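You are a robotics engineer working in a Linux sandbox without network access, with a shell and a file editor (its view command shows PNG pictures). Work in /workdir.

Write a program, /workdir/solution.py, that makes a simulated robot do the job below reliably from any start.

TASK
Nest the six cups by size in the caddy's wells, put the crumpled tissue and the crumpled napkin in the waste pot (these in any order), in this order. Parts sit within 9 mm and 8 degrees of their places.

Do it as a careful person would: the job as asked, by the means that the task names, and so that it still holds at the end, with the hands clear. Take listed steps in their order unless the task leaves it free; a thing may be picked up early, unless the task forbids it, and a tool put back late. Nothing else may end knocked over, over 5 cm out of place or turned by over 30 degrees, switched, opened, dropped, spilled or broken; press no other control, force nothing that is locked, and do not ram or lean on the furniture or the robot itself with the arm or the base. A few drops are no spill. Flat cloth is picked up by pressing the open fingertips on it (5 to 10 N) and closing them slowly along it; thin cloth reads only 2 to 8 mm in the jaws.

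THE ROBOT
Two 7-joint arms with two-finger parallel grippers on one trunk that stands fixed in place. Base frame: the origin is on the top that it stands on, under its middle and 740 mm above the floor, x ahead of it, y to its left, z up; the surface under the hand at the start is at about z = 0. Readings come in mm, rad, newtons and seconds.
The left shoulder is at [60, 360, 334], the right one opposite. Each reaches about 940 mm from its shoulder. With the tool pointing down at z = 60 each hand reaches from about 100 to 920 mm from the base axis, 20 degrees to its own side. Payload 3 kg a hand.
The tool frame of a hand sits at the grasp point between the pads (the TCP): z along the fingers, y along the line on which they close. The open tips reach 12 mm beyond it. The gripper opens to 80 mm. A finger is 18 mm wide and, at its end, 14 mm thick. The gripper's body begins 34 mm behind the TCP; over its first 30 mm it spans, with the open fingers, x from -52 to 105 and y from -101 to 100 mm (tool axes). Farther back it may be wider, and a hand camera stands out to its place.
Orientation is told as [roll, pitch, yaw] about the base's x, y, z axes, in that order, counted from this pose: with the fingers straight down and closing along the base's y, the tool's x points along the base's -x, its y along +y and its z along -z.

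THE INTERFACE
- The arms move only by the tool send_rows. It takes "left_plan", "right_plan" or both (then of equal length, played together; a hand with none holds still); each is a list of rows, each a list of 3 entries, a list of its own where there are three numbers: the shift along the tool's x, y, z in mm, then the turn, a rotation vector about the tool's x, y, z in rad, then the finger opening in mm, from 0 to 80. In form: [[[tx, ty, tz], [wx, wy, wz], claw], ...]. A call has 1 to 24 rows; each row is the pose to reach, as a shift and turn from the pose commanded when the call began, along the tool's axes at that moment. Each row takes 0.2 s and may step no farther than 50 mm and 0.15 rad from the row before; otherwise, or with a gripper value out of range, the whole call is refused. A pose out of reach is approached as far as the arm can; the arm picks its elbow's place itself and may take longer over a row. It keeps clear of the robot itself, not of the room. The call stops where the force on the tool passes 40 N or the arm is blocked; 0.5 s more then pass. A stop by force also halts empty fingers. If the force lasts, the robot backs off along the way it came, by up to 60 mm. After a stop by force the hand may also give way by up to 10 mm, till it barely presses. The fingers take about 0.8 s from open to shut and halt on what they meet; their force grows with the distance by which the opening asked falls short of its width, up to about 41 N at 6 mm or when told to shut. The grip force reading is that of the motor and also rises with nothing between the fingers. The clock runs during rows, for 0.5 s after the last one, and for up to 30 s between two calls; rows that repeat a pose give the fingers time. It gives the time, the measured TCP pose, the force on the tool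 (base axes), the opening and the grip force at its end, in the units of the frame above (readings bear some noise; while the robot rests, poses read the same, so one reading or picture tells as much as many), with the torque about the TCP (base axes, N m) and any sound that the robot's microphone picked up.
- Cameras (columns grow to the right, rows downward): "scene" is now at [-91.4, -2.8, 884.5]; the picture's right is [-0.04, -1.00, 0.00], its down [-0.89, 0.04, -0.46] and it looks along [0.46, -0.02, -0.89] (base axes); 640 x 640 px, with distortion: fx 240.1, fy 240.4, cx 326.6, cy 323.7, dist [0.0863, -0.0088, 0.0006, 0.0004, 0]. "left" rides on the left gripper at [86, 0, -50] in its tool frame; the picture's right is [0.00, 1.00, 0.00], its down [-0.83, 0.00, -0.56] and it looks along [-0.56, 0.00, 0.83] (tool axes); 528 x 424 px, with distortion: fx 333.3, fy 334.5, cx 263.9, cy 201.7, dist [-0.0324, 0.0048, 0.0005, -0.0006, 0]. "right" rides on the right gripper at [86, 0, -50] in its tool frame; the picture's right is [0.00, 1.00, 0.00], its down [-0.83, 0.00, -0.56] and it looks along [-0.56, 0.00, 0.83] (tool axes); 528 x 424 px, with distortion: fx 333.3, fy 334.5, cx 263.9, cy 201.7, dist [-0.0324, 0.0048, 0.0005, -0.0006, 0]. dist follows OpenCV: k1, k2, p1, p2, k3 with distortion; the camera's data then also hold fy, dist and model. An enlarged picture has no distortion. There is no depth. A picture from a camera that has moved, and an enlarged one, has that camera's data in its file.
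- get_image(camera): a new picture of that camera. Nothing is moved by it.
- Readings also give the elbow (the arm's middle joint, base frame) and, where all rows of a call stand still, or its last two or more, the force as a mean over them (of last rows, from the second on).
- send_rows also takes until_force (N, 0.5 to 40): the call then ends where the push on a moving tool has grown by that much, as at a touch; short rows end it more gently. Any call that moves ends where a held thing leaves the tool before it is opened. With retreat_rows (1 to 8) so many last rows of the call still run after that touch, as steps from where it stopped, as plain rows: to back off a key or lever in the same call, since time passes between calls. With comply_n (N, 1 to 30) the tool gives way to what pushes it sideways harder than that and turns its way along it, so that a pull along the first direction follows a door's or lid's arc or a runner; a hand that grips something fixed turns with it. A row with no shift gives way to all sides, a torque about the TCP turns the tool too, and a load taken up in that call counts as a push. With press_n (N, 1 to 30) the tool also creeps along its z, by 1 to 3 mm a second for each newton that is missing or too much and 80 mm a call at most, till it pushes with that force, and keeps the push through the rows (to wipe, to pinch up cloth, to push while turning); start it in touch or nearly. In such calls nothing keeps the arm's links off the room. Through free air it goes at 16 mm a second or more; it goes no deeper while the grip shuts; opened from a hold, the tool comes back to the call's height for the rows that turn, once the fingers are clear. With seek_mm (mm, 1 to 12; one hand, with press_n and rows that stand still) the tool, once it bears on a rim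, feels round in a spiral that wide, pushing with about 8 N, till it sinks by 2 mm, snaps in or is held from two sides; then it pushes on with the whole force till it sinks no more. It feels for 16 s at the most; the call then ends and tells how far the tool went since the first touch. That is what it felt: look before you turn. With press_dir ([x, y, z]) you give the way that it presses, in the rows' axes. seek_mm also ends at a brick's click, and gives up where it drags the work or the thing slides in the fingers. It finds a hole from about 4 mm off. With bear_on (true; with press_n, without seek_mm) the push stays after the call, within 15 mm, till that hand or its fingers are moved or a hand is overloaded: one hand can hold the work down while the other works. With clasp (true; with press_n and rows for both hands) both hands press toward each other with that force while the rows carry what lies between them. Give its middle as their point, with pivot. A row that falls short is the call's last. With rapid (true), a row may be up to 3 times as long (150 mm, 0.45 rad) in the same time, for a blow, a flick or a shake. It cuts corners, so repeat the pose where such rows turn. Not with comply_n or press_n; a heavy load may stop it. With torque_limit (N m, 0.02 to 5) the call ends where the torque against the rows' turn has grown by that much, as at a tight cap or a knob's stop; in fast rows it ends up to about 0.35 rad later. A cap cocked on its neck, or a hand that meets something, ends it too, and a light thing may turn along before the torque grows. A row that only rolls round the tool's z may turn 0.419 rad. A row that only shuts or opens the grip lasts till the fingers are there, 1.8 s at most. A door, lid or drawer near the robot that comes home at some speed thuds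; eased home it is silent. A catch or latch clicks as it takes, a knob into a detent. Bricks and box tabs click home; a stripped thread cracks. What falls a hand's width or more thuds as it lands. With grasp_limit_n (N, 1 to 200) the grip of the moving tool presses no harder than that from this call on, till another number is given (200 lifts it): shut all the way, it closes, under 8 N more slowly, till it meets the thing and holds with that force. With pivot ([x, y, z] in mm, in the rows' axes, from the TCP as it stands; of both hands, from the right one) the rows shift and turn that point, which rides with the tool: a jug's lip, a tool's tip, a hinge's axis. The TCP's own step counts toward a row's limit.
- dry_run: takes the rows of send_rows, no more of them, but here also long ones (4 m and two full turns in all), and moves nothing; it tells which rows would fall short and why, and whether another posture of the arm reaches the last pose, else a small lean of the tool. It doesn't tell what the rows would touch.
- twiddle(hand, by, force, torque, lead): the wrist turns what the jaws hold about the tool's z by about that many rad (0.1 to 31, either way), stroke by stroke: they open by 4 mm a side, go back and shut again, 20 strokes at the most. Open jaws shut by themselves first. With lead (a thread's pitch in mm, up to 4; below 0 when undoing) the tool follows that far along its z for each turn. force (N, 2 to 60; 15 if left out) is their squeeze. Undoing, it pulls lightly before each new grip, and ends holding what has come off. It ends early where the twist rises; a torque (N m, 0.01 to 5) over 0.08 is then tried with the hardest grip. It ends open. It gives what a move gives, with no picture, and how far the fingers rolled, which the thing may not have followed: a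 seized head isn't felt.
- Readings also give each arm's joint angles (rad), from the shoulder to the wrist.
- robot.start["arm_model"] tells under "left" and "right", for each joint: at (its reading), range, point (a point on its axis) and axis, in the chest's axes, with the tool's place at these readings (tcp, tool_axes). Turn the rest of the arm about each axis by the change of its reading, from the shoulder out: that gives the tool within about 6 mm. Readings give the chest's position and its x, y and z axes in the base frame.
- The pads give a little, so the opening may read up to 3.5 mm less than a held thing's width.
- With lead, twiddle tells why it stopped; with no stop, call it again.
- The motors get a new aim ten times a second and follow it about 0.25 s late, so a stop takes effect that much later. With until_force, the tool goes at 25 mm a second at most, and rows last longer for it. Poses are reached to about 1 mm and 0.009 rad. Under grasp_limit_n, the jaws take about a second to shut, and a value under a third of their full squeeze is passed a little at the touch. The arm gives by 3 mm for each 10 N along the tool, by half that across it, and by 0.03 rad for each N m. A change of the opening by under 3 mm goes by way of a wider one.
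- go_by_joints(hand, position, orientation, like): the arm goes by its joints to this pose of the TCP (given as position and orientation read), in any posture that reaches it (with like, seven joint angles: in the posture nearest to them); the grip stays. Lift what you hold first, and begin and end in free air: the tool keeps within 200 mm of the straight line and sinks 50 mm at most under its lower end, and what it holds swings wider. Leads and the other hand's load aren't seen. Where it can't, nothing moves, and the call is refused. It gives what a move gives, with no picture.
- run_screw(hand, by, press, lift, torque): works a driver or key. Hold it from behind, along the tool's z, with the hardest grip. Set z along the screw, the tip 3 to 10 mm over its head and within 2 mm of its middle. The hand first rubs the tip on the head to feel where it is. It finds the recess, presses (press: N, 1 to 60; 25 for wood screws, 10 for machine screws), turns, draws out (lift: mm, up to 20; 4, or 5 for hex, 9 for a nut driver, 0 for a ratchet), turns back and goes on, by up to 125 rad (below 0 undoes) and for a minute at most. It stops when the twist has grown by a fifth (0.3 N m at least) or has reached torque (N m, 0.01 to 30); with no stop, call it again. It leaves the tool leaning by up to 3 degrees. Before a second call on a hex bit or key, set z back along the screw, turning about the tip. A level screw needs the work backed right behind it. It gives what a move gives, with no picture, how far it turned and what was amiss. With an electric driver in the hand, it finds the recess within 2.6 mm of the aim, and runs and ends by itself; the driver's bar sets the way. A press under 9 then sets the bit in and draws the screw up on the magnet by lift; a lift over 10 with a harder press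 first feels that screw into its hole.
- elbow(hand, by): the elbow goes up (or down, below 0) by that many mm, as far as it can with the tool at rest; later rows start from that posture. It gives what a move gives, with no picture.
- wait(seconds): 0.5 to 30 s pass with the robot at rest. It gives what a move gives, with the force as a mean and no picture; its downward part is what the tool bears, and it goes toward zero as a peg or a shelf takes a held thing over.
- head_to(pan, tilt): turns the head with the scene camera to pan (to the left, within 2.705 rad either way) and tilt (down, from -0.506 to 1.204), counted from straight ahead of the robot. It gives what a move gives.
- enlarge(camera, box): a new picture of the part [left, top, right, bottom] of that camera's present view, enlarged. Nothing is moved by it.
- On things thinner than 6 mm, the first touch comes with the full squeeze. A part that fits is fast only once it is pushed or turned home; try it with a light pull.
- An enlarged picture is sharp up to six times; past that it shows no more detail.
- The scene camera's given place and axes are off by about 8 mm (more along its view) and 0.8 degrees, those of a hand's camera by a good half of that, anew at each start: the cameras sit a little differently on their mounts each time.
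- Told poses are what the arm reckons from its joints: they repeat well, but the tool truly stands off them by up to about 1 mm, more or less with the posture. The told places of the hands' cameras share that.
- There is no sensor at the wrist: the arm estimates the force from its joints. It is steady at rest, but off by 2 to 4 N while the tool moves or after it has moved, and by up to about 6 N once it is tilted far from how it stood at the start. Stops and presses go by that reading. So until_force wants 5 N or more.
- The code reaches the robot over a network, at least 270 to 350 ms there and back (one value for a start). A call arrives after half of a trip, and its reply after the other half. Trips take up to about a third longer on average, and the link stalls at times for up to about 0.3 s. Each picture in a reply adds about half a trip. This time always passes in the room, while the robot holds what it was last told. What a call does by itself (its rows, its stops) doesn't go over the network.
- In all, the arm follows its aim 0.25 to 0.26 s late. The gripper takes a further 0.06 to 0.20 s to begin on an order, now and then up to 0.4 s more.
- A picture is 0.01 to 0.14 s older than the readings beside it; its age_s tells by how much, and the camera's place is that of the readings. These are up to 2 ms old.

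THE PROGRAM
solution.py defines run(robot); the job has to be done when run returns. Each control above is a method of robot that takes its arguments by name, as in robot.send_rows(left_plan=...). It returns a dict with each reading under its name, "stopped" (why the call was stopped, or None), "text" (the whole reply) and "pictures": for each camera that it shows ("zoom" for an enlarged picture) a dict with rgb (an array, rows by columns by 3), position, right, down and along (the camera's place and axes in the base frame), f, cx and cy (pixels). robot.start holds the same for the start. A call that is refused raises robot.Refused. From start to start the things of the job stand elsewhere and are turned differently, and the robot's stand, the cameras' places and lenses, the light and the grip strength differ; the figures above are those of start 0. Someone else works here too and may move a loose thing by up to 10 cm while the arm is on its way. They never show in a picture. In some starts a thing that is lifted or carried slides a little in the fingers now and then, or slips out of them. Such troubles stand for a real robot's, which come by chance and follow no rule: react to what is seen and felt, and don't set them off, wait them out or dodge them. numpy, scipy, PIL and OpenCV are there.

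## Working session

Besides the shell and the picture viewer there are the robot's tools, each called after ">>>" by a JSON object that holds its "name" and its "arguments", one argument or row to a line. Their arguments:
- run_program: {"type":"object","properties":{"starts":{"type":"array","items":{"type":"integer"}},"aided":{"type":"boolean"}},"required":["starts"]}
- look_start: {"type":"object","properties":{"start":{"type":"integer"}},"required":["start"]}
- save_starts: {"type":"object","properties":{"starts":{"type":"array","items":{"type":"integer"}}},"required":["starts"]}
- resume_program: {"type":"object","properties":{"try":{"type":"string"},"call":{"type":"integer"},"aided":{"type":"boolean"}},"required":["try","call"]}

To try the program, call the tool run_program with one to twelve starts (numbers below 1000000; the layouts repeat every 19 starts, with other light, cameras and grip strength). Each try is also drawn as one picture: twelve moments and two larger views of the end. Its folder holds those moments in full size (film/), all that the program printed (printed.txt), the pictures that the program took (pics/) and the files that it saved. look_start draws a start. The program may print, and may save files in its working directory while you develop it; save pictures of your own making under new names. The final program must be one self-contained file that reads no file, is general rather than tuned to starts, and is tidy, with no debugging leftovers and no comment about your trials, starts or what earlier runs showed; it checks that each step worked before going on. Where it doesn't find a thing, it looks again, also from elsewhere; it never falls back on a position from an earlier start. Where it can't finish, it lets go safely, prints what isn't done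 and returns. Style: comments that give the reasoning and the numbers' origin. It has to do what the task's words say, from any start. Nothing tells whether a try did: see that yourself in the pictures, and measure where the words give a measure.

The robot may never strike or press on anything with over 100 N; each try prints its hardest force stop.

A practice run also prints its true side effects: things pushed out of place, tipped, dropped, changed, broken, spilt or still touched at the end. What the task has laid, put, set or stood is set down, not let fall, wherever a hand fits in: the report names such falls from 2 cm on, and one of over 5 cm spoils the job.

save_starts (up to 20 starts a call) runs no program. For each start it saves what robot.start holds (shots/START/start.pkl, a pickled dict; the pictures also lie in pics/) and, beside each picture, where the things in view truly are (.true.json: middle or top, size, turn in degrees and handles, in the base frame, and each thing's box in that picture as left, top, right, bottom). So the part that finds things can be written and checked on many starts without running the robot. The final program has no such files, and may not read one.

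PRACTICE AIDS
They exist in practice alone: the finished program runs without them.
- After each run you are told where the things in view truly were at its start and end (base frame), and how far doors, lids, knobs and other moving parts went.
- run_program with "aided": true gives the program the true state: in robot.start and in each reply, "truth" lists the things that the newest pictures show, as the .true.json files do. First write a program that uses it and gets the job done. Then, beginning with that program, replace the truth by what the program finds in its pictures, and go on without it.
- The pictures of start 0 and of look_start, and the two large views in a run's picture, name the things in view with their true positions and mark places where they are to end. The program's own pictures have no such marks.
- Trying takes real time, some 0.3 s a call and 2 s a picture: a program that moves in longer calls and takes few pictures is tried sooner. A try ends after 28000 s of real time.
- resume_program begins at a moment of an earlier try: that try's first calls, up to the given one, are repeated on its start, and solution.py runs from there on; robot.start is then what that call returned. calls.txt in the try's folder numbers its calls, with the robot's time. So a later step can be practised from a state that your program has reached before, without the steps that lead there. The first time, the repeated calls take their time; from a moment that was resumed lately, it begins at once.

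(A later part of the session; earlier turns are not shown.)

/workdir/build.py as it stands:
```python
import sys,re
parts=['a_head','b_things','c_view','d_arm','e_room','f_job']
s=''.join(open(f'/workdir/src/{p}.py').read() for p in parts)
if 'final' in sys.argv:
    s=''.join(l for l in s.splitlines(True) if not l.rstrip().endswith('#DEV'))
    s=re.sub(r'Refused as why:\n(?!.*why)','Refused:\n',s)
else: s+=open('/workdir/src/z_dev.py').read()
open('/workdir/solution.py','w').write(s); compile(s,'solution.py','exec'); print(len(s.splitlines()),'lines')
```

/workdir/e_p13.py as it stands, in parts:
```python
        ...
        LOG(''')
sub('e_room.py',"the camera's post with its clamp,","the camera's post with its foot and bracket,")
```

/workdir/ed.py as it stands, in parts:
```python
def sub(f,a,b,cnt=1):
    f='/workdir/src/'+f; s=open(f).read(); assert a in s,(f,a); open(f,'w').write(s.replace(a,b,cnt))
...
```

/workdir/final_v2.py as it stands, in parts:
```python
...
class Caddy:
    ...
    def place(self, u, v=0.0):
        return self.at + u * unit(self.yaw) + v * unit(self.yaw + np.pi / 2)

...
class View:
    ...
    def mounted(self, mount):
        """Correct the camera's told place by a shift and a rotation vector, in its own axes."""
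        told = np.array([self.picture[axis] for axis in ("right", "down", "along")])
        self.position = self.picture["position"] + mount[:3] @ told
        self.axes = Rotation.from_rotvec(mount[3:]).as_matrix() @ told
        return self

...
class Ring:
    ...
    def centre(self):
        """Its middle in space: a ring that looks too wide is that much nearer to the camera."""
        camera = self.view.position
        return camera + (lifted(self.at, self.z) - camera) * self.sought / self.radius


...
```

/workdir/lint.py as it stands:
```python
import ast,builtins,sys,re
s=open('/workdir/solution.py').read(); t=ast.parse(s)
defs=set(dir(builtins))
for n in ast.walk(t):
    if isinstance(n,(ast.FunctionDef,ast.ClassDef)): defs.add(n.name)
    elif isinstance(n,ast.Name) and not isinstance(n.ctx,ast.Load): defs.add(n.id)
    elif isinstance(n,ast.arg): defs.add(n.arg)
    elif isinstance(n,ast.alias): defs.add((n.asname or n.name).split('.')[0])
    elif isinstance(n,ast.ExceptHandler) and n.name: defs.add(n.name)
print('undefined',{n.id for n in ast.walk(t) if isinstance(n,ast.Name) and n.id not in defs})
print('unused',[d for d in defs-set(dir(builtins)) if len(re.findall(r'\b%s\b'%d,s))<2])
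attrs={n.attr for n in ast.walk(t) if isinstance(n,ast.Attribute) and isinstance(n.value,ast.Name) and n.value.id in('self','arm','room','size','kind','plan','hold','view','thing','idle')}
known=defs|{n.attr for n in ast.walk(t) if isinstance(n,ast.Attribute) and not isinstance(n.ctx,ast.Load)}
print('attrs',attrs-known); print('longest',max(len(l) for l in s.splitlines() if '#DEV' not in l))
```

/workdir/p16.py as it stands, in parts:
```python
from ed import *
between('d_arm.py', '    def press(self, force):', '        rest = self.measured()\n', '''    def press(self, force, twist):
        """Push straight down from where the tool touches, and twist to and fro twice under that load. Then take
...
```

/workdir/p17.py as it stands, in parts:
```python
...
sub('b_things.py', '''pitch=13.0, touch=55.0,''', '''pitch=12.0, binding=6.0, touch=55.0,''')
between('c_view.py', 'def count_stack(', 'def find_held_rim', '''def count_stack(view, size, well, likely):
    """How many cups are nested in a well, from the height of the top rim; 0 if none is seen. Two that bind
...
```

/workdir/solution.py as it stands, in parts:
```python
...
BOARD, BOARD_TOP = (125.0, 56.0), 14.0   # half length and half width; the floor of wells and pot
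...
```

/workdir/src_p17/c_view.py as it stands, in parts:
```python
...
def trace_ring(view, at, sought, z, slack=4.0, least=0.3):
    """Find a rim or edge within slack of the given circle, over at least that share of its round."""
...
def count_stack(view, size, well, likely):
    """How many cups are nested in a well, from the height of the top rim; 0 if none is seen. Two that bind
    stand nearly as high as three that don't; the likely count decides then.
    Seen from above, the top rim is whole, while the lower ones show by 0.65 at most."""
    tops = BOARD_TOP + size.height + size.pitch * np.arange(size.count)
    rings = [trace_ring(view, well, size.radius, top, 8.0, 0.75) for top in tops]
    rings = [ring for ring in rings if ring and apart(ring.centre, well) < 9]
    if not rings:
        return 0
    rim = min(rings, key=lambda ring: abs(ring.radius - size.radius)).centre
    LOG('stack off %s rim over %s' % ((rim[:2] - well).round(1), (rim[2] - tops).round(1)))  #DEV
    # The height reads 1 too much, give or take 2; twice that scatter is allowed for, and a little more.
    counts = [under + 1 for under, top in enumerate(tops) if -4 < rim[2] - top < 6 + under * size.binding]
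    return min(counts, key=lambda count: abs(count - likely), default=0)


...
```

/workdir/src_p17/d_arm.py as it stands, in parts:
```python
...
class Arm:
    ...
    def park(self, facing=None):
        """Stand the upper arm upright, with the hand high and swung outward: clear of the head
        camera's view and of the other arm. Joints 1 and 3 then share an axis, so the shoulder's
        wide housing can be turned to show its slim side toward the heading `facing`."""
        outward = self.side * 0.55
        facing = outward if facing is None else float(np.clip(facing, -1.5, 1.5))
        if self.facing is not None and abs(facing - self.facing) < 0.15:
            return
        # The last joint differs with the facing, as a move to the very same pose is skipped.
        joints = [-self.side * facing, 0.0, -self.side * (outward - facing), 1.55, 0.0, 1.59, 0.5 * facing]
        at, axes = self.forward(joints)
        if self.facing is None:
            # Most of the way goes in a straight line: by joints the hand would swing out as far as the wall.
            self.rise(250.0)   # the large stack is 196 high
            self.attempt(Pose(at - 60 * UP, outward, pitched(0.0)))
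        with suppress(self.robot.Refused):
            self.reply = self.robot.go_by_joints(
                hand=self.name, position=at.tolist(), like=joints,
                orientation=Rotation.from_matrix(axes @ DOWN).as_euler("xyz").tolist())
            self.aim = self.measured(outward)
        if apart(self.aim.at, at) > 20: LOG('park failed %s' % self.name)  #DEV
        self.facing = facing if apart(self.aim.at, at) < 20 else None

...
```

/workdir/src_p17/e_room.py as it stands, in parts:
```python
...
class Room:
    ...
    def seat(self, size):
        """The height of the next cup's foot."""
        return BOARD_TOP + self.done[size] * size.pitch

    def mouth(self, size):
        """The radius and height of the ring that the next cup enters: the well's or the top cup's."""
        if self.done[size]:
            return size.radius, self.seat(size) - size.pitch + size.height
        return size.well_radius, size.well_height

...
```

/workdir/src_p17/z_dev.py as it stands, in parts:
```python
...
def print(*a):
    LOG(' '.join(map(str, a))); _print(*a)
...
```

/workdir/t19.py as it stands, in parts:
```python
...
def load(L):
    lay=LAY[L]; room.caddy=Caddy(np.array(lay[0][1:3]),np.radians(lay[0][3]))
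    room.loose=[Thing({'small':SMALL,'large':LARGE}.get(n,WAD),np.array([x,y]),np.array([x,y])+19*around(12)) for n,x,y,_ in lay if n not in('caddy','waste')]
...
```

```bash
cd /workdir && python3 - <<'EOF'
for s in ('40012','40014'):
    L=[l.split() for l in open(f'runs/089_start{s}/calls.txt')]
    print(s)
    for i in range(1,len(L)-3):
        if L[i][3]=='dry_run' and L[i-1][3]=='send_rows' and L[i+1][3]=='send_rows' and L[i+2][3]=='send_rows':
            print('  ',' | '.join('%s %.1f %s'%(L[j][0],float(L[j][1])-float(L[j-1][1]),L[j][3][:4]) for j in range(i-2,min(i+22,len(L)))))
EOF
ls runs/089_start40012/pics | grep png | tr '\n' ' ' | cut -c1-2500; cat mont.py
```

```text
40012
   175 1.2 send | 176 7.1 send | 177 0.4 dry_ | 178 5.6 send | 179 1.0 send | 180 1.7 send | 181 2.0 send | 182 0.3 get_ | 183 2.0 go_b | 184 4.8 send | 185 1.5 go_b | 186 0.3 enla | 187 0.5 enla | 188 5.4 go_b | 189 0.3 dry_ | 190 0.3 dry_ | 191 0.3 dry_ | 192 0.3 dry_ | 193 0.4 dry_ | 194 0.3 dry_ | 195 0.3 dry_ | 196 0.4 dry_ | 197 0.3 dry_ | 198 0.3 dry_
   260 1.2 send | 261 7.0 send | 262 0.2 dry_ | 263 5.7 send | 264 0.9 send | 265 1.7 send | 266 2.0 send | 267 0.3 get_ | 268 5.0 send | 269 1.6 go_b | 270 0.4 enla | 271 0.4 enla | 272 3.0 dry_ | 273 4.8 send | 274 0.3 get_ | 275 1.2 send | 276 4.8 send | 277 1.4 go_b | 278 0.3 dry_ | 279 5.0 send | 280 0.3 get_ | 281 5.2 send | 282 1.5 go_b | 283 0.3 enla
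40014
   185 1.2 send | 186 7.1 send | 187 0.3 dry_ | 188 5.6 send | 189 1.0 send | 190 1.4 send | 191 2.1 send | 192 0.3 get_ | 193 4.8 send | 194 1.7 go_b | 195 0.3 enla | 196 0.5 enla | 197 4.2 go_b | 198 0.3 dry_ | 199 6.8 send | 200 0.3 get_ | 201 1.4 send | 202 2.8 send | 203 0.3 get_ | 204 1.2 send | 205 2.5 send | 206 1.4 send | 207 0.4 get_ | 208 1.8 send
   215 1.2 send | 216 7.0 send | 217 0.3 dry_ | 218 3.1 send | 219 1.5 send | 220 1.6 send | 221 2.0 send | 222 0.3 get_ | 223 1.9 go_b | 224 4.9 send | 225 1.3 go_b | 226 0.4 enla | 227 0.4 enla | 228 4.6 go_b | 229 0.3 dry_ | 230 0.3 dry_ | 231 0.3 dry_ | 232 0.3 dry_ | 233 0.3 dry_ | 234 3.7 send | 235 0.3 get_ | 236 0.8 dry_ | 237 0.3 dry_ | 238 2.5 send
000_left.png 000_right.png 000_scene.png 006_zoom.png 008_zoom.png 013_left.png 017_left.png 021_left.png 025_left.png 029_left.png 037_right.png 041_right.png 045_right.png 049_right.png 053_right.png 057_zoom.png 058_zoom.png 059_zoom.png 061_zoom.png 065_left.png 068_left.png 073_left.png 076_left.png 079_left.png 082_left.png 088_left.png 093_zoom.png 094_zoom.png 098_right.png 101_right.png 106_right.png 108_right.png 112_right.png 114_right.png 120_right.png 125_zoom.png 126_zoom.png 132_left.png 135_left.png 140_left.png 142_left.png 145_left.png 148_left.png 153_left.png 159_zoom.png 160_zoom.png 163_right.png 167_right.png 171_right.png 174_right.png 177_right.png 179_right.png 185_right.png 188_zoom.png 189_zoom.png 194_right.png 197_right.png 202_right.png 204_right.png 207_right.png 209_right.png 218_right.png 223_zoom.png 224_zoom.png 254_left.png 257_left.png 262_left.png 273_zoom.png 274_zoom.png 278_right.png 281_right.png 285_right.png 287_right.png 291_right.png 293_right.png 295_right.png 298_right.png 300_right.png 309_right.png 312_zoom.png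 313_zoom.png 316_left.png 323_right.png 326_zoom.png 327_zoom.png 328_zoom.png 329_zoom.png 334_left.png 338_left.png 341_left.png 343_left.png 347_left.png 350_left.png 353_left.png 361_left.png 365_zoom.png 366_zoom.png 371_left.png 375_left.png 378_left.png 380_left.png 383_left.png 386_left.png 388_left.png 393_left.png 396_left.png 398_left.png 406_left.png 411_zoom.png 412_zoom.png 415_left.png 420_right.png 
import sys,cv2,numpy as np
def mont(files,out='m.png',cols=3,w=640,gain=1.6):
    ims=[]
    for f in files:
        im=cv2.imread(f) if isinstance(f,str) else f
        s=w/im.shape[1]; im=cv2.resize(im,None,fx=s,fy=s,interpolation=cv2.INTER_CUBIC)
        im=np.clip(im*float(gain),0,255).astype(np.uint8)
        if isinstance(f,str): cv2.putText(im,f.split('/')[-1][:-4],(4,14),0,.5,(0,255,255),1)
        ims.append(im)
    rows=[]
    for i in range(0,len(ims),cols):
        r=ims[i:i+cols]; h=max(x.shape[0] for x in r)
        R=np.zeros((h,w*cols,3),np.uint8)
        for j,x in enumerate(r): R[:x.shape[0],j*w:j*w+x.shape[1]]=x[:,:w]
        rows.append(R)
    cv2.imwrite(out,np.vstack(rows))
if __name__=='__main__':
    mont(sys.argv[3:],cols=int(sys.argv[1]),w=int(sys.argv[2]))
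```

```bash
cd /workdir && P=runs/089_start40012/pics; python3 mont.py 2 528 $P/300_right.png $P/309_right.png $P/323_right.png $P/420_right.png; cat > t55.py <<'EOF'
import json, numpy as np, importlib.util
from PIL import Image
src=open('final_v2.py').read(); g={}; exec(src,g)
P='runs/089_start40012/pics/'
def view(n):
    d=json.load(open(P+n+'.json')); d={k:(np.array(v) if isinstance(v,list) else v) for k,v in d.items()}
    d['rgb']=np.array(Image.open(P+n+'.png').convert('RGB')); return g['View'](n.split('_')[1],d)
L=g['LARGE']
for n in ('218_right','309_right','323_right','420_right'):
    v=view(n); print(n, v.position.round())
    for top in (168,180,192,200):
        r=g['trace_ring'](v,np.array([250.,67.]),L.radius,top,8.0,0.3)
        print('   ',top, r and (r.at.round(1),round(r.radius,2),round(r.share,2),r.centre.round(1)))
EOF
python3 t55.py
```

```text
218_right [191.   6. 317.]
    168 (array([256.,  70.]), np.float64(46.8), np.float64(0.66), array([252.9,  66.9, 175.1]))
    180 (array([249.5,  65.5]), np.float64(44.05), np.float64(1.0), array([250.2,  66.2, 178.4]))
    192 (array([241.,  63.]), np.float64(43.05), np.float64(0.31), array([242.7,  65. , 187.7]))
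    200 None
309_right [178.  24. 328.]
    168 None
    180 None
    192 (array([252.2,  67.2]), np.float64(45.55), np.float64(1.0), array([250.6,  66.3, 195. ]))
    200 (array([247.8,  64.6]), np.float64(43.05), np.float64(1.0), array([250.2,  66. , 195.5]))
323_right [238.  36. 362.]
    168 (array([250. ,  74.5]), np.float64(45.55), np.float64(0.46), array([249.7,  73.7, 172.3]))
    180 (array([247.9,  71. ]), np.float64(44.3), np.float64(0.46), array([247.9,  71.2, 179. ]))
    192 (array([250.1,  64.2]), np.float64(44.8), np.float64(0.96), array([250.1,  64.1, 192.9]))
    200 (array([249. ,  63.2]), np.float64(43.3), np.float64(0.78), array([249.3,  64. , 195.3]))
420_right [236.  36. 376.]
    168 (array([249.6,  73.2]), np.float64(45.55), np.float64(0.43), array([249.3,  72.4, 172.6]))
    180 (array([250. ,  67.4]), np.float64(46.05), np.float64(0.63), array([249.6,  66.3, 186.4]))
    192 (array([250.2,  63.8]), np.float64(44.8), np.float64(0.96), array([250.2,  63.6, 193. ]))
    200 (array([249. ,  62.9]), np.float64(43.3), np.float64(0.89), array([249.4,  63.7, 194.9]))
```

View /workdir/m.png

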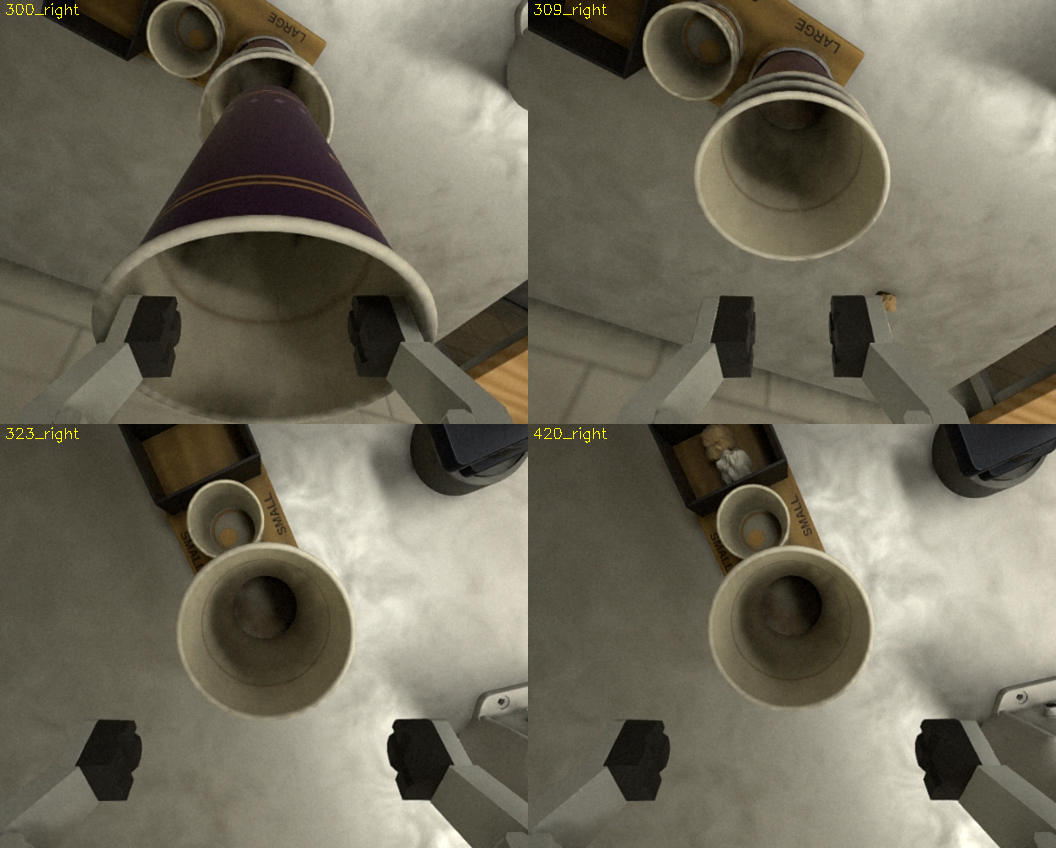

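```bash
cd /workdir && cat > p18.py <<'EOF'
from ed import *
sub('c_view.py', '''    rings = [trace_ring(view, well, size.radius, top, 8.0, 0.75) for top in tops]
''', '''    # From close by, a trace finds a rim up to 6 above or below its level; these levels are 9 apart at most.
    levels = np.linspace(tops[0], tops[-1] + (size.count - 1) * size.binding, 5)
    rings = [trace_ring(view, well, size.radius, level, 8.0, 0.75) for level in levels]
''')
sub('e_room.py', '''        if self.done[size]:
            return size.radius, self.seat(size) - size.pitch + size.height
''', '''        if self.done[size]:   # a third of the worst binding is a fair guess at how high the cups sit
            return size.radius, BOARD_TOP + size.height + (self.done[size] - 1) * (size.pitch + size.binding / 3)
''')
sub('d_arm.py', 'the large stack is 196 high', 'the large stack is about 200 high')
EOF
python3 p18.py && python3 build.py final && python3 lint.py && cp solution.py cand.py && cp final_v2.py solution.py; cat ds.py | head -50
```

```text
1499 lines
undefined set()
unused []
attrs set()
longest 120
from vis import *
import show
def dataset(pat):
    for run in sorted(glob.glob('runs/'+pat)):
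        P=show.files(run)
        for n,p in P.items():
            yield run,n,p
def true_rings(p):
    T=p['truth'] or []; out=[]
    cups=[o for o in T if 'used cup' in o['name']]
    for o in cups:
        size=SMALL if 'small' in o['name'] else LARGE
        if o['tilt']>3: continue
        z=o['foot_top_z'][0]
        if z>60: continue
        if any(q is not o and apart(q['centre'],o['centre'])<20 and 0<q['centre'][2]-o['centre'][2]<40 for q in cups): continue
        out.append((size.name[0]+('s' if z>8 else ''),np.array(o['centre'][:2],float),size.radius,size.height+(z if z>8 else 0)))
    for o in T:
        if o['name']=='cup caddy':
            c=Caddy(np.array(o['centre'][:2],float),np.radians(o['yaw']))
            for size in (SMALL,LARGE):
                w=c.place(size.well_u)
                if not any(apart(q['centre'],w)<20 and q['foot_top_z'][0]<45 for q in cups): out.append(('w',w,size.well_radius,size.well_height))
    return out
```

```bash
cd /workdir && cat show.py | head -30; cat > t56.py <<'EOF'
import glob, pickle, json, numpy as np, collections
from multiprocessing import Pool
from PIL import Image
def load(f):
    g={}; exec(open(f).read(),g); return g
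OLD,NEW=load('final_v2.py'),load('cand.py')
def one(run):
    try: pics=pickle.load(open(run+'/pics.pkl','rb')); mounts=pickle.load(open(run+'/mounts.pkl','rb'))
    except Exception: return []
    files={}
    for j in glob.glob(run+'/pics/*_left.json')+glob.glob(run+'/pics/*_right.json'):
        if 'true' in j: continue
        d=json.load(open(j)); files[j]=d
    out=[]
    for p in pics:
        if not ({'seat','recount'} & set(p['tags'])) or '_press' in p['tags']: continue
        j=min(files,key=lambda j:np.linalg.norm(np.array(files[j]['position'])-p['position'])+abs(int(j.split('/')[-1][:3])-p['n']*1.12)*0.002)
        d={k:(np.array(v) if isinstance(v,list) else v) for k,v in files[j].items()}
        d['rgb']=np.array(Image.open(j[:-5]+'.png').convert('RGB')); cam=j[:-5].split('_')[-1]
        # the well: from the log's last survey before this call
        last=[l for l in open(run+'/log.txt') if 'survey caddy' in l and int(l.split('#')[1].split()[0])<=p['n']][-1]
        import re
        x,y,yaw=map(float,re.findall(r'-?\d+\.?',last.split('survey caddy')[1])[:3])
        row=[]
        for name in ('SMALL','LARGE'):
            res=[]
            for g in (OLD,NEW):
                size=g[name]; well=g['Caddy'](np.array([x,y]),np.radians(yaw)).place(size.well_u)
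                v=g['View'](cam,d).mounted(mounts[cam])
                res.append((g['count_stack'](v,size,well,1),g['count_stack'](v,size,well,3)))
            out.append((run,p['n'],p['tags'][1] if 'seat' not in p['tags'] else 'seat',name,*res))
    return out
if __name__=='__main__':
    R=sum(Pool(8).map(one,sorted(glob.glob('runs/08[068]_*'))),[])
    print(len(R)); print(collections.Counter((r[3],r[4],r[5]) for r in R).most_common())
    for r in R:
        if r[4]!=r[5]: print(r)
EOF
nproc; time timeout 550 python3 t56.py | cut -c1-900 | head -40
```

```text
"""python3 show.py RUN COLS n n n … : pictures by the log's call numbers"""
import sys,pickle,glob,json,numpy as np,mont
def files(run):
    P=pickle.load(open(run+'/pics.pkl','rb')); F=[f for f in sorted(glob.glob(run+'/pics/*.json'),key=lambda f:int(f.split('/')[-1].split('_')[0])) if '/000_' not in f and 'true' not in f]
    out={}; j=0
    for p in P:
        while j<len(F):
            d=json.load(open(F[j])); j+=1
            if np.allclose(d['position'],p['position'],atol=.2) and abs(d['cx']-p['cx'])<.2: p['file']=F[j-1].replace('.json','.png'); out[p['n']]=p; break
    return out
if __name__=='__main__':
    run=glob.glob('runs/'+sys.argv[1])[0]; P=files(run)
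    fs=[P[max(k for k in P if k<=int(n))]['file'] for n in sys.argv[3:]]; print(fs); mont.mont(fs,cols=int(sys.argv[2]),w=528)
2
464
[(('SMALL', (3, 3), (3, 3)), 96), (('LARGE', (0, 0), (0, 0)), 94), (('SMALL', (0, 0), (0, 0)), 86), (('LARGE', (3, 3), (3, 3)), 62), (('LARGE', (1, 1), (1, 1)), 36), (('LARGE', (2, 2), (2, 2)), 36), (('SMALL', (1, 1), (1, 1)), 24), (('SMALL', (2, 2), (2, 2)), 24), (('LARGE', (0, 0), (3, 3)), 3), (('SMALL', (0, 0), (3, 3)), 2), (('LARGE', (3, 3), (2, 3)), 1)]
('runs/080_start224', 316, 'hand_view', 'LARGE', (0, 0), (3, 3))
('runs/080_start30013', 304, 'seat', 'LARGE', (3, 3), (2, 3))
('runs/080_start30020', 151, 'seat', 'SMALL', (0, 0), (3, 3))
('runs/080_start30028', 268, 'seat', 'LARGE', (0, 0), (3, 3))
('runs/080_start30028', 278, 'hand_view', 'LARGE', (0, 0), (3, 3))
('runs/080_start5534', 375, 'hand_view', 'SMALL', (0, 0), (3, 3))
real	3m34.581s
user	7m1.293s
sys	0m0.921s
```

```bash
cd /workdir && python3 build.py final && python3 lint.py && cp solution.py final_v3.py && rm -rf src_v3 && cp -r src src_v3
```

```text
1499 lines
undefined set()
unused []
attrs set()
longest 120
```

>>> {"name": "run_program", "arguments": {
  "starts": [50001,50002,50003,50004,50005,50006,50007,50008,50009,50010]
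}}

```text
start 50001: the program ran to its end; ended at 772 s after 446 calls; force stops 0; side effects: none; picture: runs/090_start50001/film.png
truly, at the start (base frame, mm): cup caddy middle [260.0, -37.0, 35.0], turned 42.0 degrees; small used cup middle [182.0, -237.0, 34.0], turned 68.0 degrees; small used cup middle [600.0, 14.0, 34.0], turned 149.0 degrees; small used cup middle [478.0, 11.0, 34.0], turned -113.0 degrees; large used cup middle [195.0, 250.0, 78.0], turned 151.0 degrees; large used cup middle [346.0, 178.0, 78.0], turned -163.0 degrees; large used cup middle [363.0, -316.0, 78.0], turned 149.0 degrees; crumpled tissue middle [232.0, -329.0, 14.0], turned -153.0 degrees; waste pot top [319.0, 17.0, 14.0], turned 42.0 degrees; crumpled napkin middle [426.0, 335.0, 12.0], turned -103.0 degrees
truly, at the end (base frame, mm): cup caddy middle [260.0, -37.0, 35.0], turned 42.0 degrees; small used cup middle [259.0, -39.0, 71.0], turned 69.0 degrees; small used cup middle [259.0, -39.0, 60.0], turned 150.0 degrees; small used cup middle [259.0, -39.0, 48.0], turned -113.0 degrees; large used cup middle [202.0, -91.0, 117.0], turned 177.0 degrees; large used cup middle [202.0, -91.0, 92.0], turned 141.0 degrees; large used cup middle [202.0, -91.0, 104.0], turned -166.0 degrees; crumpled tissue middle [303.0, 7.0, 35.0], turned -124.0 degrees; waste pot top [319.0, 17.0, 14.0], turned 42.0 degrees; crumpled napkin middle [329.0, 27.0, 26.0], turned -123.0 degrees
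Setback: the place for the large cup is not to be seen.
The job is done.

start 50002: the program ran to its end; ended at 566 s after 313 calls; force stops 0; side effects: none; picture: runs/090_start50002/film.png
truly, at the start (base frame, mm): cup caddy middle [269.0, 72.0, 35.0], turned -82.0 degrees; small used cup middle [296.0, -134.0, 34.0], turned -157.0 degrees; small used cup middle [582.0, 77.0, 34.0], turned -138.0 degrees; small used cup middle [467.0, -5.0, 34.0], turned -154.0 degrees; large used cup middle [217.0, 298.0, 78.0], turned -127.0 degrees; large used cup middle [517.0, 225.0, 78.0], turned 176.0 degrees; large used cup middle [506.0, -152.0, 78.0], turned -30.0 degrees; crumpled tissue middle [302.0, -294.0, 14.0], turned 112.0 degrees; waste pot top [280.0, -8.0, 14.0], turned -82.0 degrees; crumpled napkin middle [387.0, 411.0, 12.0], turned -141.0 degrees
truly, at the end (base frame, mm): cup caddy middle [269.0, 72.0, 35.0], turned -82.0 degrees; small used cup middle [270.0, 74.0, 68.0], turned -157.0 degrees; small used cup middle [270.0, 74.0, 48.0], turned -124.0 degrees; small used cup middle [270.0, 74.0, 59.0], turned -139.0 degrees; large used cup middle [257.0, 151.0, 119.0], turned -142.0 degrees; large used cup middle [257.0, 151.0, 104.0], turned 114.0 degrees; large used cup middle [257.0, 151.0, 92.0], turned -30.0 degrees; crumpled tissue middle [274.0, 12.0, 35.0], turned 69.0 degrees; waste pot top [280.0, -8.0, 14.0], turned -82.0 degrees; crumpled napkin middle [283.0, -19.0, 26.0], turned 106.0 degrees
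The job is done.

start 50003: the program ran to its end; ended at 630 s after 351 calls; force stops 0; side effects: none; picture: runs/090_start50003/film.png
truly, at the start (base frame, mm): cup caddy middle [231.0, -133.0, 35.0], turned -36.0 degrees; small used cup middle [224.0, -341.0, 34.0], turned 109.0 degrees; small used cup middle [469.0, -69.0, 34.0], turned -145.0 degrees; small used cup middle [569.0, -144.0, 34.0], turned 97.0 degrees; large used cup middle [329.0, 111.0, 78.0], turned -176.0 degrees; large used cup middle [570.0, 113.0, 78.0], turned -99.0 degrees; large used cup middle [443.0, -308.0, 78.0], turned 109.0 degrees; crumpled tissue middle [437.0, -421.0, 14.0], turned 63.0 degrees; waste pot top [296.0, -181.0, 14.0], turned -36.0 degrees; crumpled napkin middle [356.0, 299.0, 12.0], turned -36.0 degrees
truly, at the end (base frame, mm): cup caddy middle [297.0, -104.0, 35.0], turned -35.0 degrees; small used cup middle [297.0, -106.0, 71.0], turned 3.0 degrees; small used cup middle [297.0, -106.0, 48.0], turned -145.0 degrees; small used cup middle [297.0, -106.0, 60.0], turned 100.0 degrees; large used cup middle [232.0, -59.0, 107.0], turned -178.0 degrees; large used cup middle [232.0, -59.0, 92.0], turned -102.0 degrees; large used cup middle [232.0, -59.0, 118.0], turned 110.0 degrees; crumpled tissue middle [344.0, -147.0, 32.0], turned -48.0 degrees; waste pot top [363.0, -151.0, 14.0], turned -35.0 degrees; crumpled napkin middle [376.0, -161.0, 26.0], turned -26.0 degrees
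The job is done.

start 50004: the program ran to its end; ended at 612 s after 328 calls; force stops 0; side effects: none; picture: runs/090_start50004/film.png
truly, at the start (base frame, mm): cup caddy middle [201.0, 43.0, 35.0], turned 22.0 degrees; small used cup middle [189.0, -162.0, 34.0], turned -175.0 degrees; small used cup middle [531.0, 61.0, 34.0], turned 26.0 degrees; small used cup middle [425.0, -2.0, 34.0], turned -105.0 degrees; large used cup middle [292.0, 288.0, 78.0], turned -108.0 degrees; large used cup middle [511.0, 219.0, 78.0], turned -83.0 degrees; large used cup middle [465.0, -253.0, 78.0], turned 67.0 degrees; crumpled tissue middle [193.0, -263.0, 14.0], turned 140.0 degrees; waste pot top [276.0, 73.0, 14.0], turned 22.0 degrees; crumpled napkin middle [322.0, 447.0, 12.0], turned -49.0 degrees
truly, at the end (base frame, mm): cup caddy middle [201.0, 43.0, 35.0], turned 22.0 degrees; small used cup middle [202.0, 41.0, 69.0], turned 139.0 degrees; large used cup middle [127.0, 13.0, 117.0], turned -50.0 degrees; large used cup middle [127.0, 13.0, 104.0], turned -52.0 degrees; large used cup middle [127.0, 13.0, 92.0], turned 73.0 degrees; crumpled tissue middle [257.0, 55.0, 33.0], turned -78.0 degrees; waste pot top [276.0, 73.0, 14.0], turned 22.0 degrees; crumpled napkin middle [294.0, 78.0, 26.0], turned -29.0 degrees
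The job is done.

start 50005: the program ran to its end; ended at 798 s after 423 calls; force stops 0; side effects: none; picture: runs/090_start50005/film.png
truly, at the start (base frame, mm): cup caddy middle [329.0, -171.0, 35.0], turned 27.0 degrees; small used cup middle [223.0, -368.0, 34.0], turned -145.0 degrees; small used cup middle [549.0, -47.0, 34.0], turned -104.0 degrees; small used cup middle [555.0, -155.0, 34.0], turned 136.0 degrees; large used cup middle [316.0, 115.0, 78.0], turned 143.0 degrees; large used cup middle [463.0, 85.0, 78.0], turned -92.0 degrees; large used cup middle [464.0, -359.0, 78.0], turned 18.0 degrees; crumpled tissue middle [342.0, -318.0, 14.0], turned 76.0 degrees; waste pot top [402.0, -135.0, 14.0], turned 27.0 degrees; crumpled napkin middle [278.0, 326.0, 12.0], turned 128.0 degrees
truly, at the end (base frame, mm): cup caddy middle [329.0, -171.0, 35.0], turned 27.0 degrees; small used cup middle [328.0, -170.0, 71.0], turned -151.0 degrees; small used cup middle [328.0, -170.0, 59.0], turned -103.0 degrees; small used cup middle [328.0, -170.0, 48.0], turned 136.0 degrees; large used cup middle [258.0, -207.0, 104.0], turned 144.0 degrees; large used cup middle [258.0, -207.0, 92.0], turned -90.0 degrees; large used cup middle [258.0, -207.0, 115.0], turned 18.0 degrees; crumpled tissue middle [417.0, -128.0, 28.0], turned 17.0 degrees; waste pot top [402.0, -135.0, 14.0], turned 27.0 degrees; crumpled napkin middle [385.0, -141.0, 31.0], turned 172.0 degrees
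The job is done.

start 50006: the program ran to its end; ended at 607 s after 303 calls; force stops 0; side effects: none; picture: runs/090_start50006/film.png
truly, at the start (base frame, mm): cup caddy middle [250.0, -13.0, 35.0], turned -90.0 degrees; small used cup middle [264.0, -269.0, 34.0], turned -131.0 degrees; small used cup middle [389.0, 78.0, 34.0], turned 80.0 degrees; small used cup middle [426.0, -93.0, 34.0], turned -105.0 degrees; large used cup middle [143.0, 216.0, 78.0], turned -38.0 degrees; large used cup middle [280.0, 220.0, 78.0], turned -88.0 degrees; large used cup middle [390.0, -243.0, 78.0], turned 144.0 degrees; crumpled tissue middle [404.0, -361.0, 14.0], turned 156.0 degrees; waste pot top [250.0, -94.0, 14.0], turned -90.0 degrees; crumpled napkin middle [457.0, 344.0, 12.0], turned -39.0 degrees
truly, at the end (base frame, mm): cup caddy middle [250.0, -13.0, 35.0], turned -90.0 degrees; small used cup middle [251.0, -13.0, 70.0], turned 155.0 degrees; small used cup middle [251.0, -13.0, 48.0], turned 78.0 degrees; small used cup middle [251.0, -13.0, 59.0], turned -106.0 degrees; large used cup middle [250.0, 66.0, 115.0], turned -37.0 degrees; large used cup middle [250.0, 66.0, 104.0], turned -89.0 degrees; large used cup middle [250.0, 66.0, 92.0], turned 145.0 degrees; crumpled tissue middle [249.0, -74.0, 33.0], turned -114.0 degrees; waste pot top [250.0, -94.0, 14.0], turned -90.0 degrees; crumpled napkin middle [247.0, -107.0, 26.0], turned -81.0 degrees
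The job is done.

start 50007: the program ran to its end; ended at 564 s after 297 calls; force stops 0; side effects: none; picture: runs/090_start50007/film.png
truly, at the start (base frame, mm): cup caddy middle [338.0, -95.0, 35.0], turned -92.0 degrees; small used cup middle [212.0, -207.0, 34.0], turned 157.0 degrees; small used cup middle [475.0, -57.0, 34.0], turned 112.0 degrees; small used cup middle [496.0, -241.0, 34.0], turned 142.0 degrees; large used cup middle [317.0, 146.0, 78.0], turned -74.0 degrees; large used cup middle [631.0, -39.0, 78.0], turned 22.0 degrees; large used cup middle [481.0, -393.0, 78.0], turned -49.0 degrees; crumpled tissue middle [316.0, -350.0, 14.0], turned 171.0 degrees; waste pot top [336.0, -176.0, 14.0], turned -92.0 degrees; crumpled napkin middle [276.0, 315.0, 12.0], turned 140.0 degrees
truly, at the end (base frame, mm): cup caddy middle [338.0, -95.0, 35.0], turned -92.0 degrees; small used cup middle [339.0, -93.0, 69.0], turned 158.0 degrees; small used cup middle [339.0, -93.0, 48.0], turned 112.0 degrees; small used cup middle [339.0, -93.0, 60.0], turned 140.0 degrees; large used cup middle [340.0, -15.0, 107.0], turned -65.0 degrees; large used cup middle [340.0, -15.0, 120.0], turned 7.0 degrees; large used cup middle [340.0, -15.0, 92.0], turned -58.0 degrees; crumpled tissue middle [336.0, -156.0, 34.0], turned 101.0 degrees; waste pot top [336.0, -176.0, 14.0], turned -92.0 degrees; crumpled napkin middle [336.0, -193.0, 26.0], turned 47.0 degrees
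The job is done.

start 50008: the program ran to its end; ended at 611 s after 324 calls; force stops 0; side effects: none; picture: runs/090_start50008/film.png
truly, at the start (base frame, mm): cup caddy middle [268.0, 17.0, 35.0], turned -105.0 degrees; small used cup middle [232.0, -232.0, 34.0], turned 120.0 degrees; small used cup middle [483.0, 203.0, 34.0], turned -9.0 degrees; small used cup middle [417.0, -82.0, 34.0], turned -69.0 degrees; large used cup middle [273.0, 249.0, 78.0], turned 168.0 degrees; large used cup middle [445.0, 329.0, 78.0], turned 38.0 degrees; large used cup middle [427.0, -258.0, 78.0], turned -11.0 degrees; crumpled tissue middle [282.0, -323.0, 14.0], turned 74.0 degrees; waste pot top [247.0, -61.0, 14.0], turned -105.0 degrees; crumpled napkin middle [263.0, 416.0, 12.0], turned -51.0 degrees
truly, at the end (base frame, mm): cup caddy middle [268.0, 17.0, 35.0], turned -105.0 degrees; small used cup middle [266.0, 17.0, 69.0], turned 120.0 degrees; small used cup middle [266.0, 17.0, 57.0], turned -68.0 degrees; small used cup middle [266.0, 17.0, 48.0], turned -68.0 degrees; large used cup middle [287.0, 94.0, 120.0], turned 168.0 degrees; large used cup middle [287.0, 94.0, 106.0], turned 39.0 degrees; large used cup middle [287.0, 94.0, 92.0], turned -11.0 degrees; crumpled tissue middle [249.0, -43.0, 30.0], turned 74.0 degrees; waste pot top [247.0, -61.0, 14.0], turned -105.0 degrees; crumpled napkin middle [243.0, -80.0, 26.0], turned -162.0 degrees
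The job is done.

start 50009: the program ran to its end; ended at 688 s after 368 calls; force stops 0; side effects: none; picture: runs/090_start50009/film.png
truly, at the start (base frame, mm): cup caddy middle [325.0, -100.0, 35.0], turned -90.0 degrees; small used cup middle [167.0, -220.0, 34.0], turned 20.0 degrees; small used cup middle [591.0, -97.0, 34.0], turned 71.0 degrees; small used cup middle [444.0, -240.0, 34.0], turned -76.0 degrees; large used cup middle [163.0, 124.0, 78.0], turned -160.0 degrees; large used cup middle [533.0, 105.0, 78.0], turned 142.0 degrees; large used cup middle [340.0, -310.0, 78.0], turned -84.0 degrees; crumpled tissue middle [310.0, -413.0, 14.0], turned 25.0 degrees; waste pot top [325.0, -181.0, 14.0], turned -90.0 degrees; crumpled napkin middle [298.0, 326.0, 12.0], turned 133.0 degrees
truly, at the end (base frame, mm): cup caddy middle [325.0, -100.0, 35.0], turned -90.0 degrees; small used cup middle [325.0, -100.0, 68.0], turned -84.0 degrees; small used cup middle [325.0, -101.0, 48.0], turned 65.0 degrees; small used cup middle [325.0, -101.0, 57.0], turned -79.0 degrees; large used cup middle [325.0, -21.0, 119.0], turned 155.0 degrees; large used cup middle [325.0, -21.0, 92.0], turned 139.0 degrees; large used cup middle [325.0, -21.0, 104.0], turned -41.0 degrees; crumpled tissue middle [326.0, -166.0, 43.0], turned 68.0 degrees; waste pot top [325.0, -181.0, 14.0], turned -90.0 degrees; crumpled napkin middle [324.0, -199.0, 26.0], turned 70.0 degrees
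Setback: the small cup is no longer where it was.
The job is done.

start 50010: the program ran to its end; ended at 609 s after 314 calls; force stops 0; side effects: none; picture: runs/090_start50010/film.png
truly, at the start (base frame, mm): cup caddy middle [314.0, -122.0, 35.0], turned -94.0 degrees; small used cup middle [191.0, -242.0, 34.0], turned -31.0 degrees; small used cup middle [532.0, -53.0, 34.0], turned 80.0 degrees; small used cup middle [442.0, -85.0, 34.0], turned -173.0 degrees; large used cup middle [208.0, 155.0, 78.0], turned 44.0 degrees; large used cup middle [475.0, 122.0, 78.0], turned 106.0 degrees; large used cup middle [488.0, -292.0, 78.0], turned 83.0 degrees; crumpled tissue middle [352.0, -359.0, 14.0], turned -58.0 degrees; waste pot top [308.0, -203.0, 14.0], turned -94.0 degrees; crumpled napkin middle [387.0, 287.0, 12.0], turned -100.0 degrees
truly, at the end (base frame, mm): cup caddy middle [314.0, -122.0, 35.0], turned -94.0 degrees; small used cup middle [315.0, -121.0, 66.0], turned -31.0 degrees; small used cup middle [315.0, -121.0, 57.0], turned 77.0 degrees; small used cup middle [315.0, -121.0, 48.0], turned -176.0 degrees; large used cup middle [319.0, -43.0, 118.0], turned 14.0 degrees; large used cup middle [319.0, -43.0, 105.0], turned 104.0 degrees; large used cup middle [319.0, -43.0, 92.0], turned 82.0 degrees; crumpled tissue middle [307.0, -183.0, 34.0], turned 60.0 degrees; waste pot top [308.0, -203.0, 14.0], turned -94.0 degrees; crumpled napkin middle [306.0, -216.0, 26.0], turned -147.0 degrees
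The job is done.
```

```bash
cd /workdir && cat > t57.py <<'EOF'
import json, glob, numpy as np
from PIL import Image
g={}; exec(open('final_v3.py').read(),g)
def pic(f):
    d=json.load(open(f[:-4]+'.json')); d={k:(np.array(v) if isinstance(v,list) else v) for k,v in d.items()}
    d['rgb']=np.array(Image.open(f).convert('RGB')); return d
Z=sorted(glob.glob('runs/090_start50003/pics/*_zoom.png'))
for a,b in list(zip(Z[::2],Z[1::2]))[:9]:
    c=g['find_caddy'](g['View']('scene',g['joined'](pic(a),pic(b)))); print(a[-12:], c and c.at.round())
for f in sorted(glob.glob('runs/090_start50001/pics/*.json')):
    d=json.load(open(f)); n=f.split('/')[-1][:-5]
    if 'zoom' not in n and 170<int(n[:3])<400 and np.hypot(d['position'][0]-202,d['position'][1]+91)<130: print(n,np.round(d['position']).astype(int),end='; ')
EOF
python3 t57.py; ls runs/090_start50003/pics | grep png | head -48 | tr '\n' ' '
```

```text
006_zoom.png [ 250. -140.]
056_zoom.png [ 250. -140.]
058_zoom.png [ 250. -140.]
105_zoom.png [ 317. -111.]
139_zoom.png [ 317. -111.]
192_zoom.png [ 317. -111.]
222_zoom.png [ 317. -111.]
253_zoom.png [ 318. -111.]
284_zoom.png [ 317. -111.]
198_right [177 -61 302]; 200_right [179 -60 220]; 206_right [179 -61 240]; 228_left [200 -14 395]; 230_left [200 -14 274]; 236_left [199 -14 321]; 256_right [ 169 -150  420]; 257_right [ 169 -150  420]; 261_right [ 169 -151  420]; 263_right [ 167 -150  411]; 265_right [ 167 -150  420]; 268_right [ 168 -150  420]; 269_right [ 168 -150  420]; 285_left [244 -13 308]; 288_left [190 -62 351]; 310_left [283 -69 396]; 312_left [282 -69 381]; 321_left [282 -70 318]; 392_left [284 -69 411]; 394_left [284 -70 396]; 000_left.png 000_right.png 000_scene.png 006_zoom.png 007_zoom.png 013_left.png 017_left.png 021_left.png 025_left.png 029_left.png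 037_right.png 041_right.png 045_right.png 049_right.png 052_right.png 056_zoom.png 057_zoom.png 058_zoom.png 060_zoom.png 067_left.png 070_left.png 075_left.png 078_left.png 081_left.png 084_left.png 086_left.png 089_left.png 092_left.png 098_left.png 105_zoom.png 106_zoom.png 111_left.png 115_left.png 120_left.png 122_left.png 125_left.png 128_left.png 133_left.png 139_zoom.png 140_zoom.png 171_left.png 174_left.png 180_left.png 192_zoom.png 193_zoom.png 197_left.png 200_left.png 205_left.png 
```

```bash
cd /workdir && A=runs/090_start50003/pics; B=runs/090_start50001/pics; python3 mont.py 3 420 $A/078_left.png $A/081_left.png $A/084_left.png $B/256_right.png $B/263_right.png $B/310_left.png
```

```text
(no output)
```

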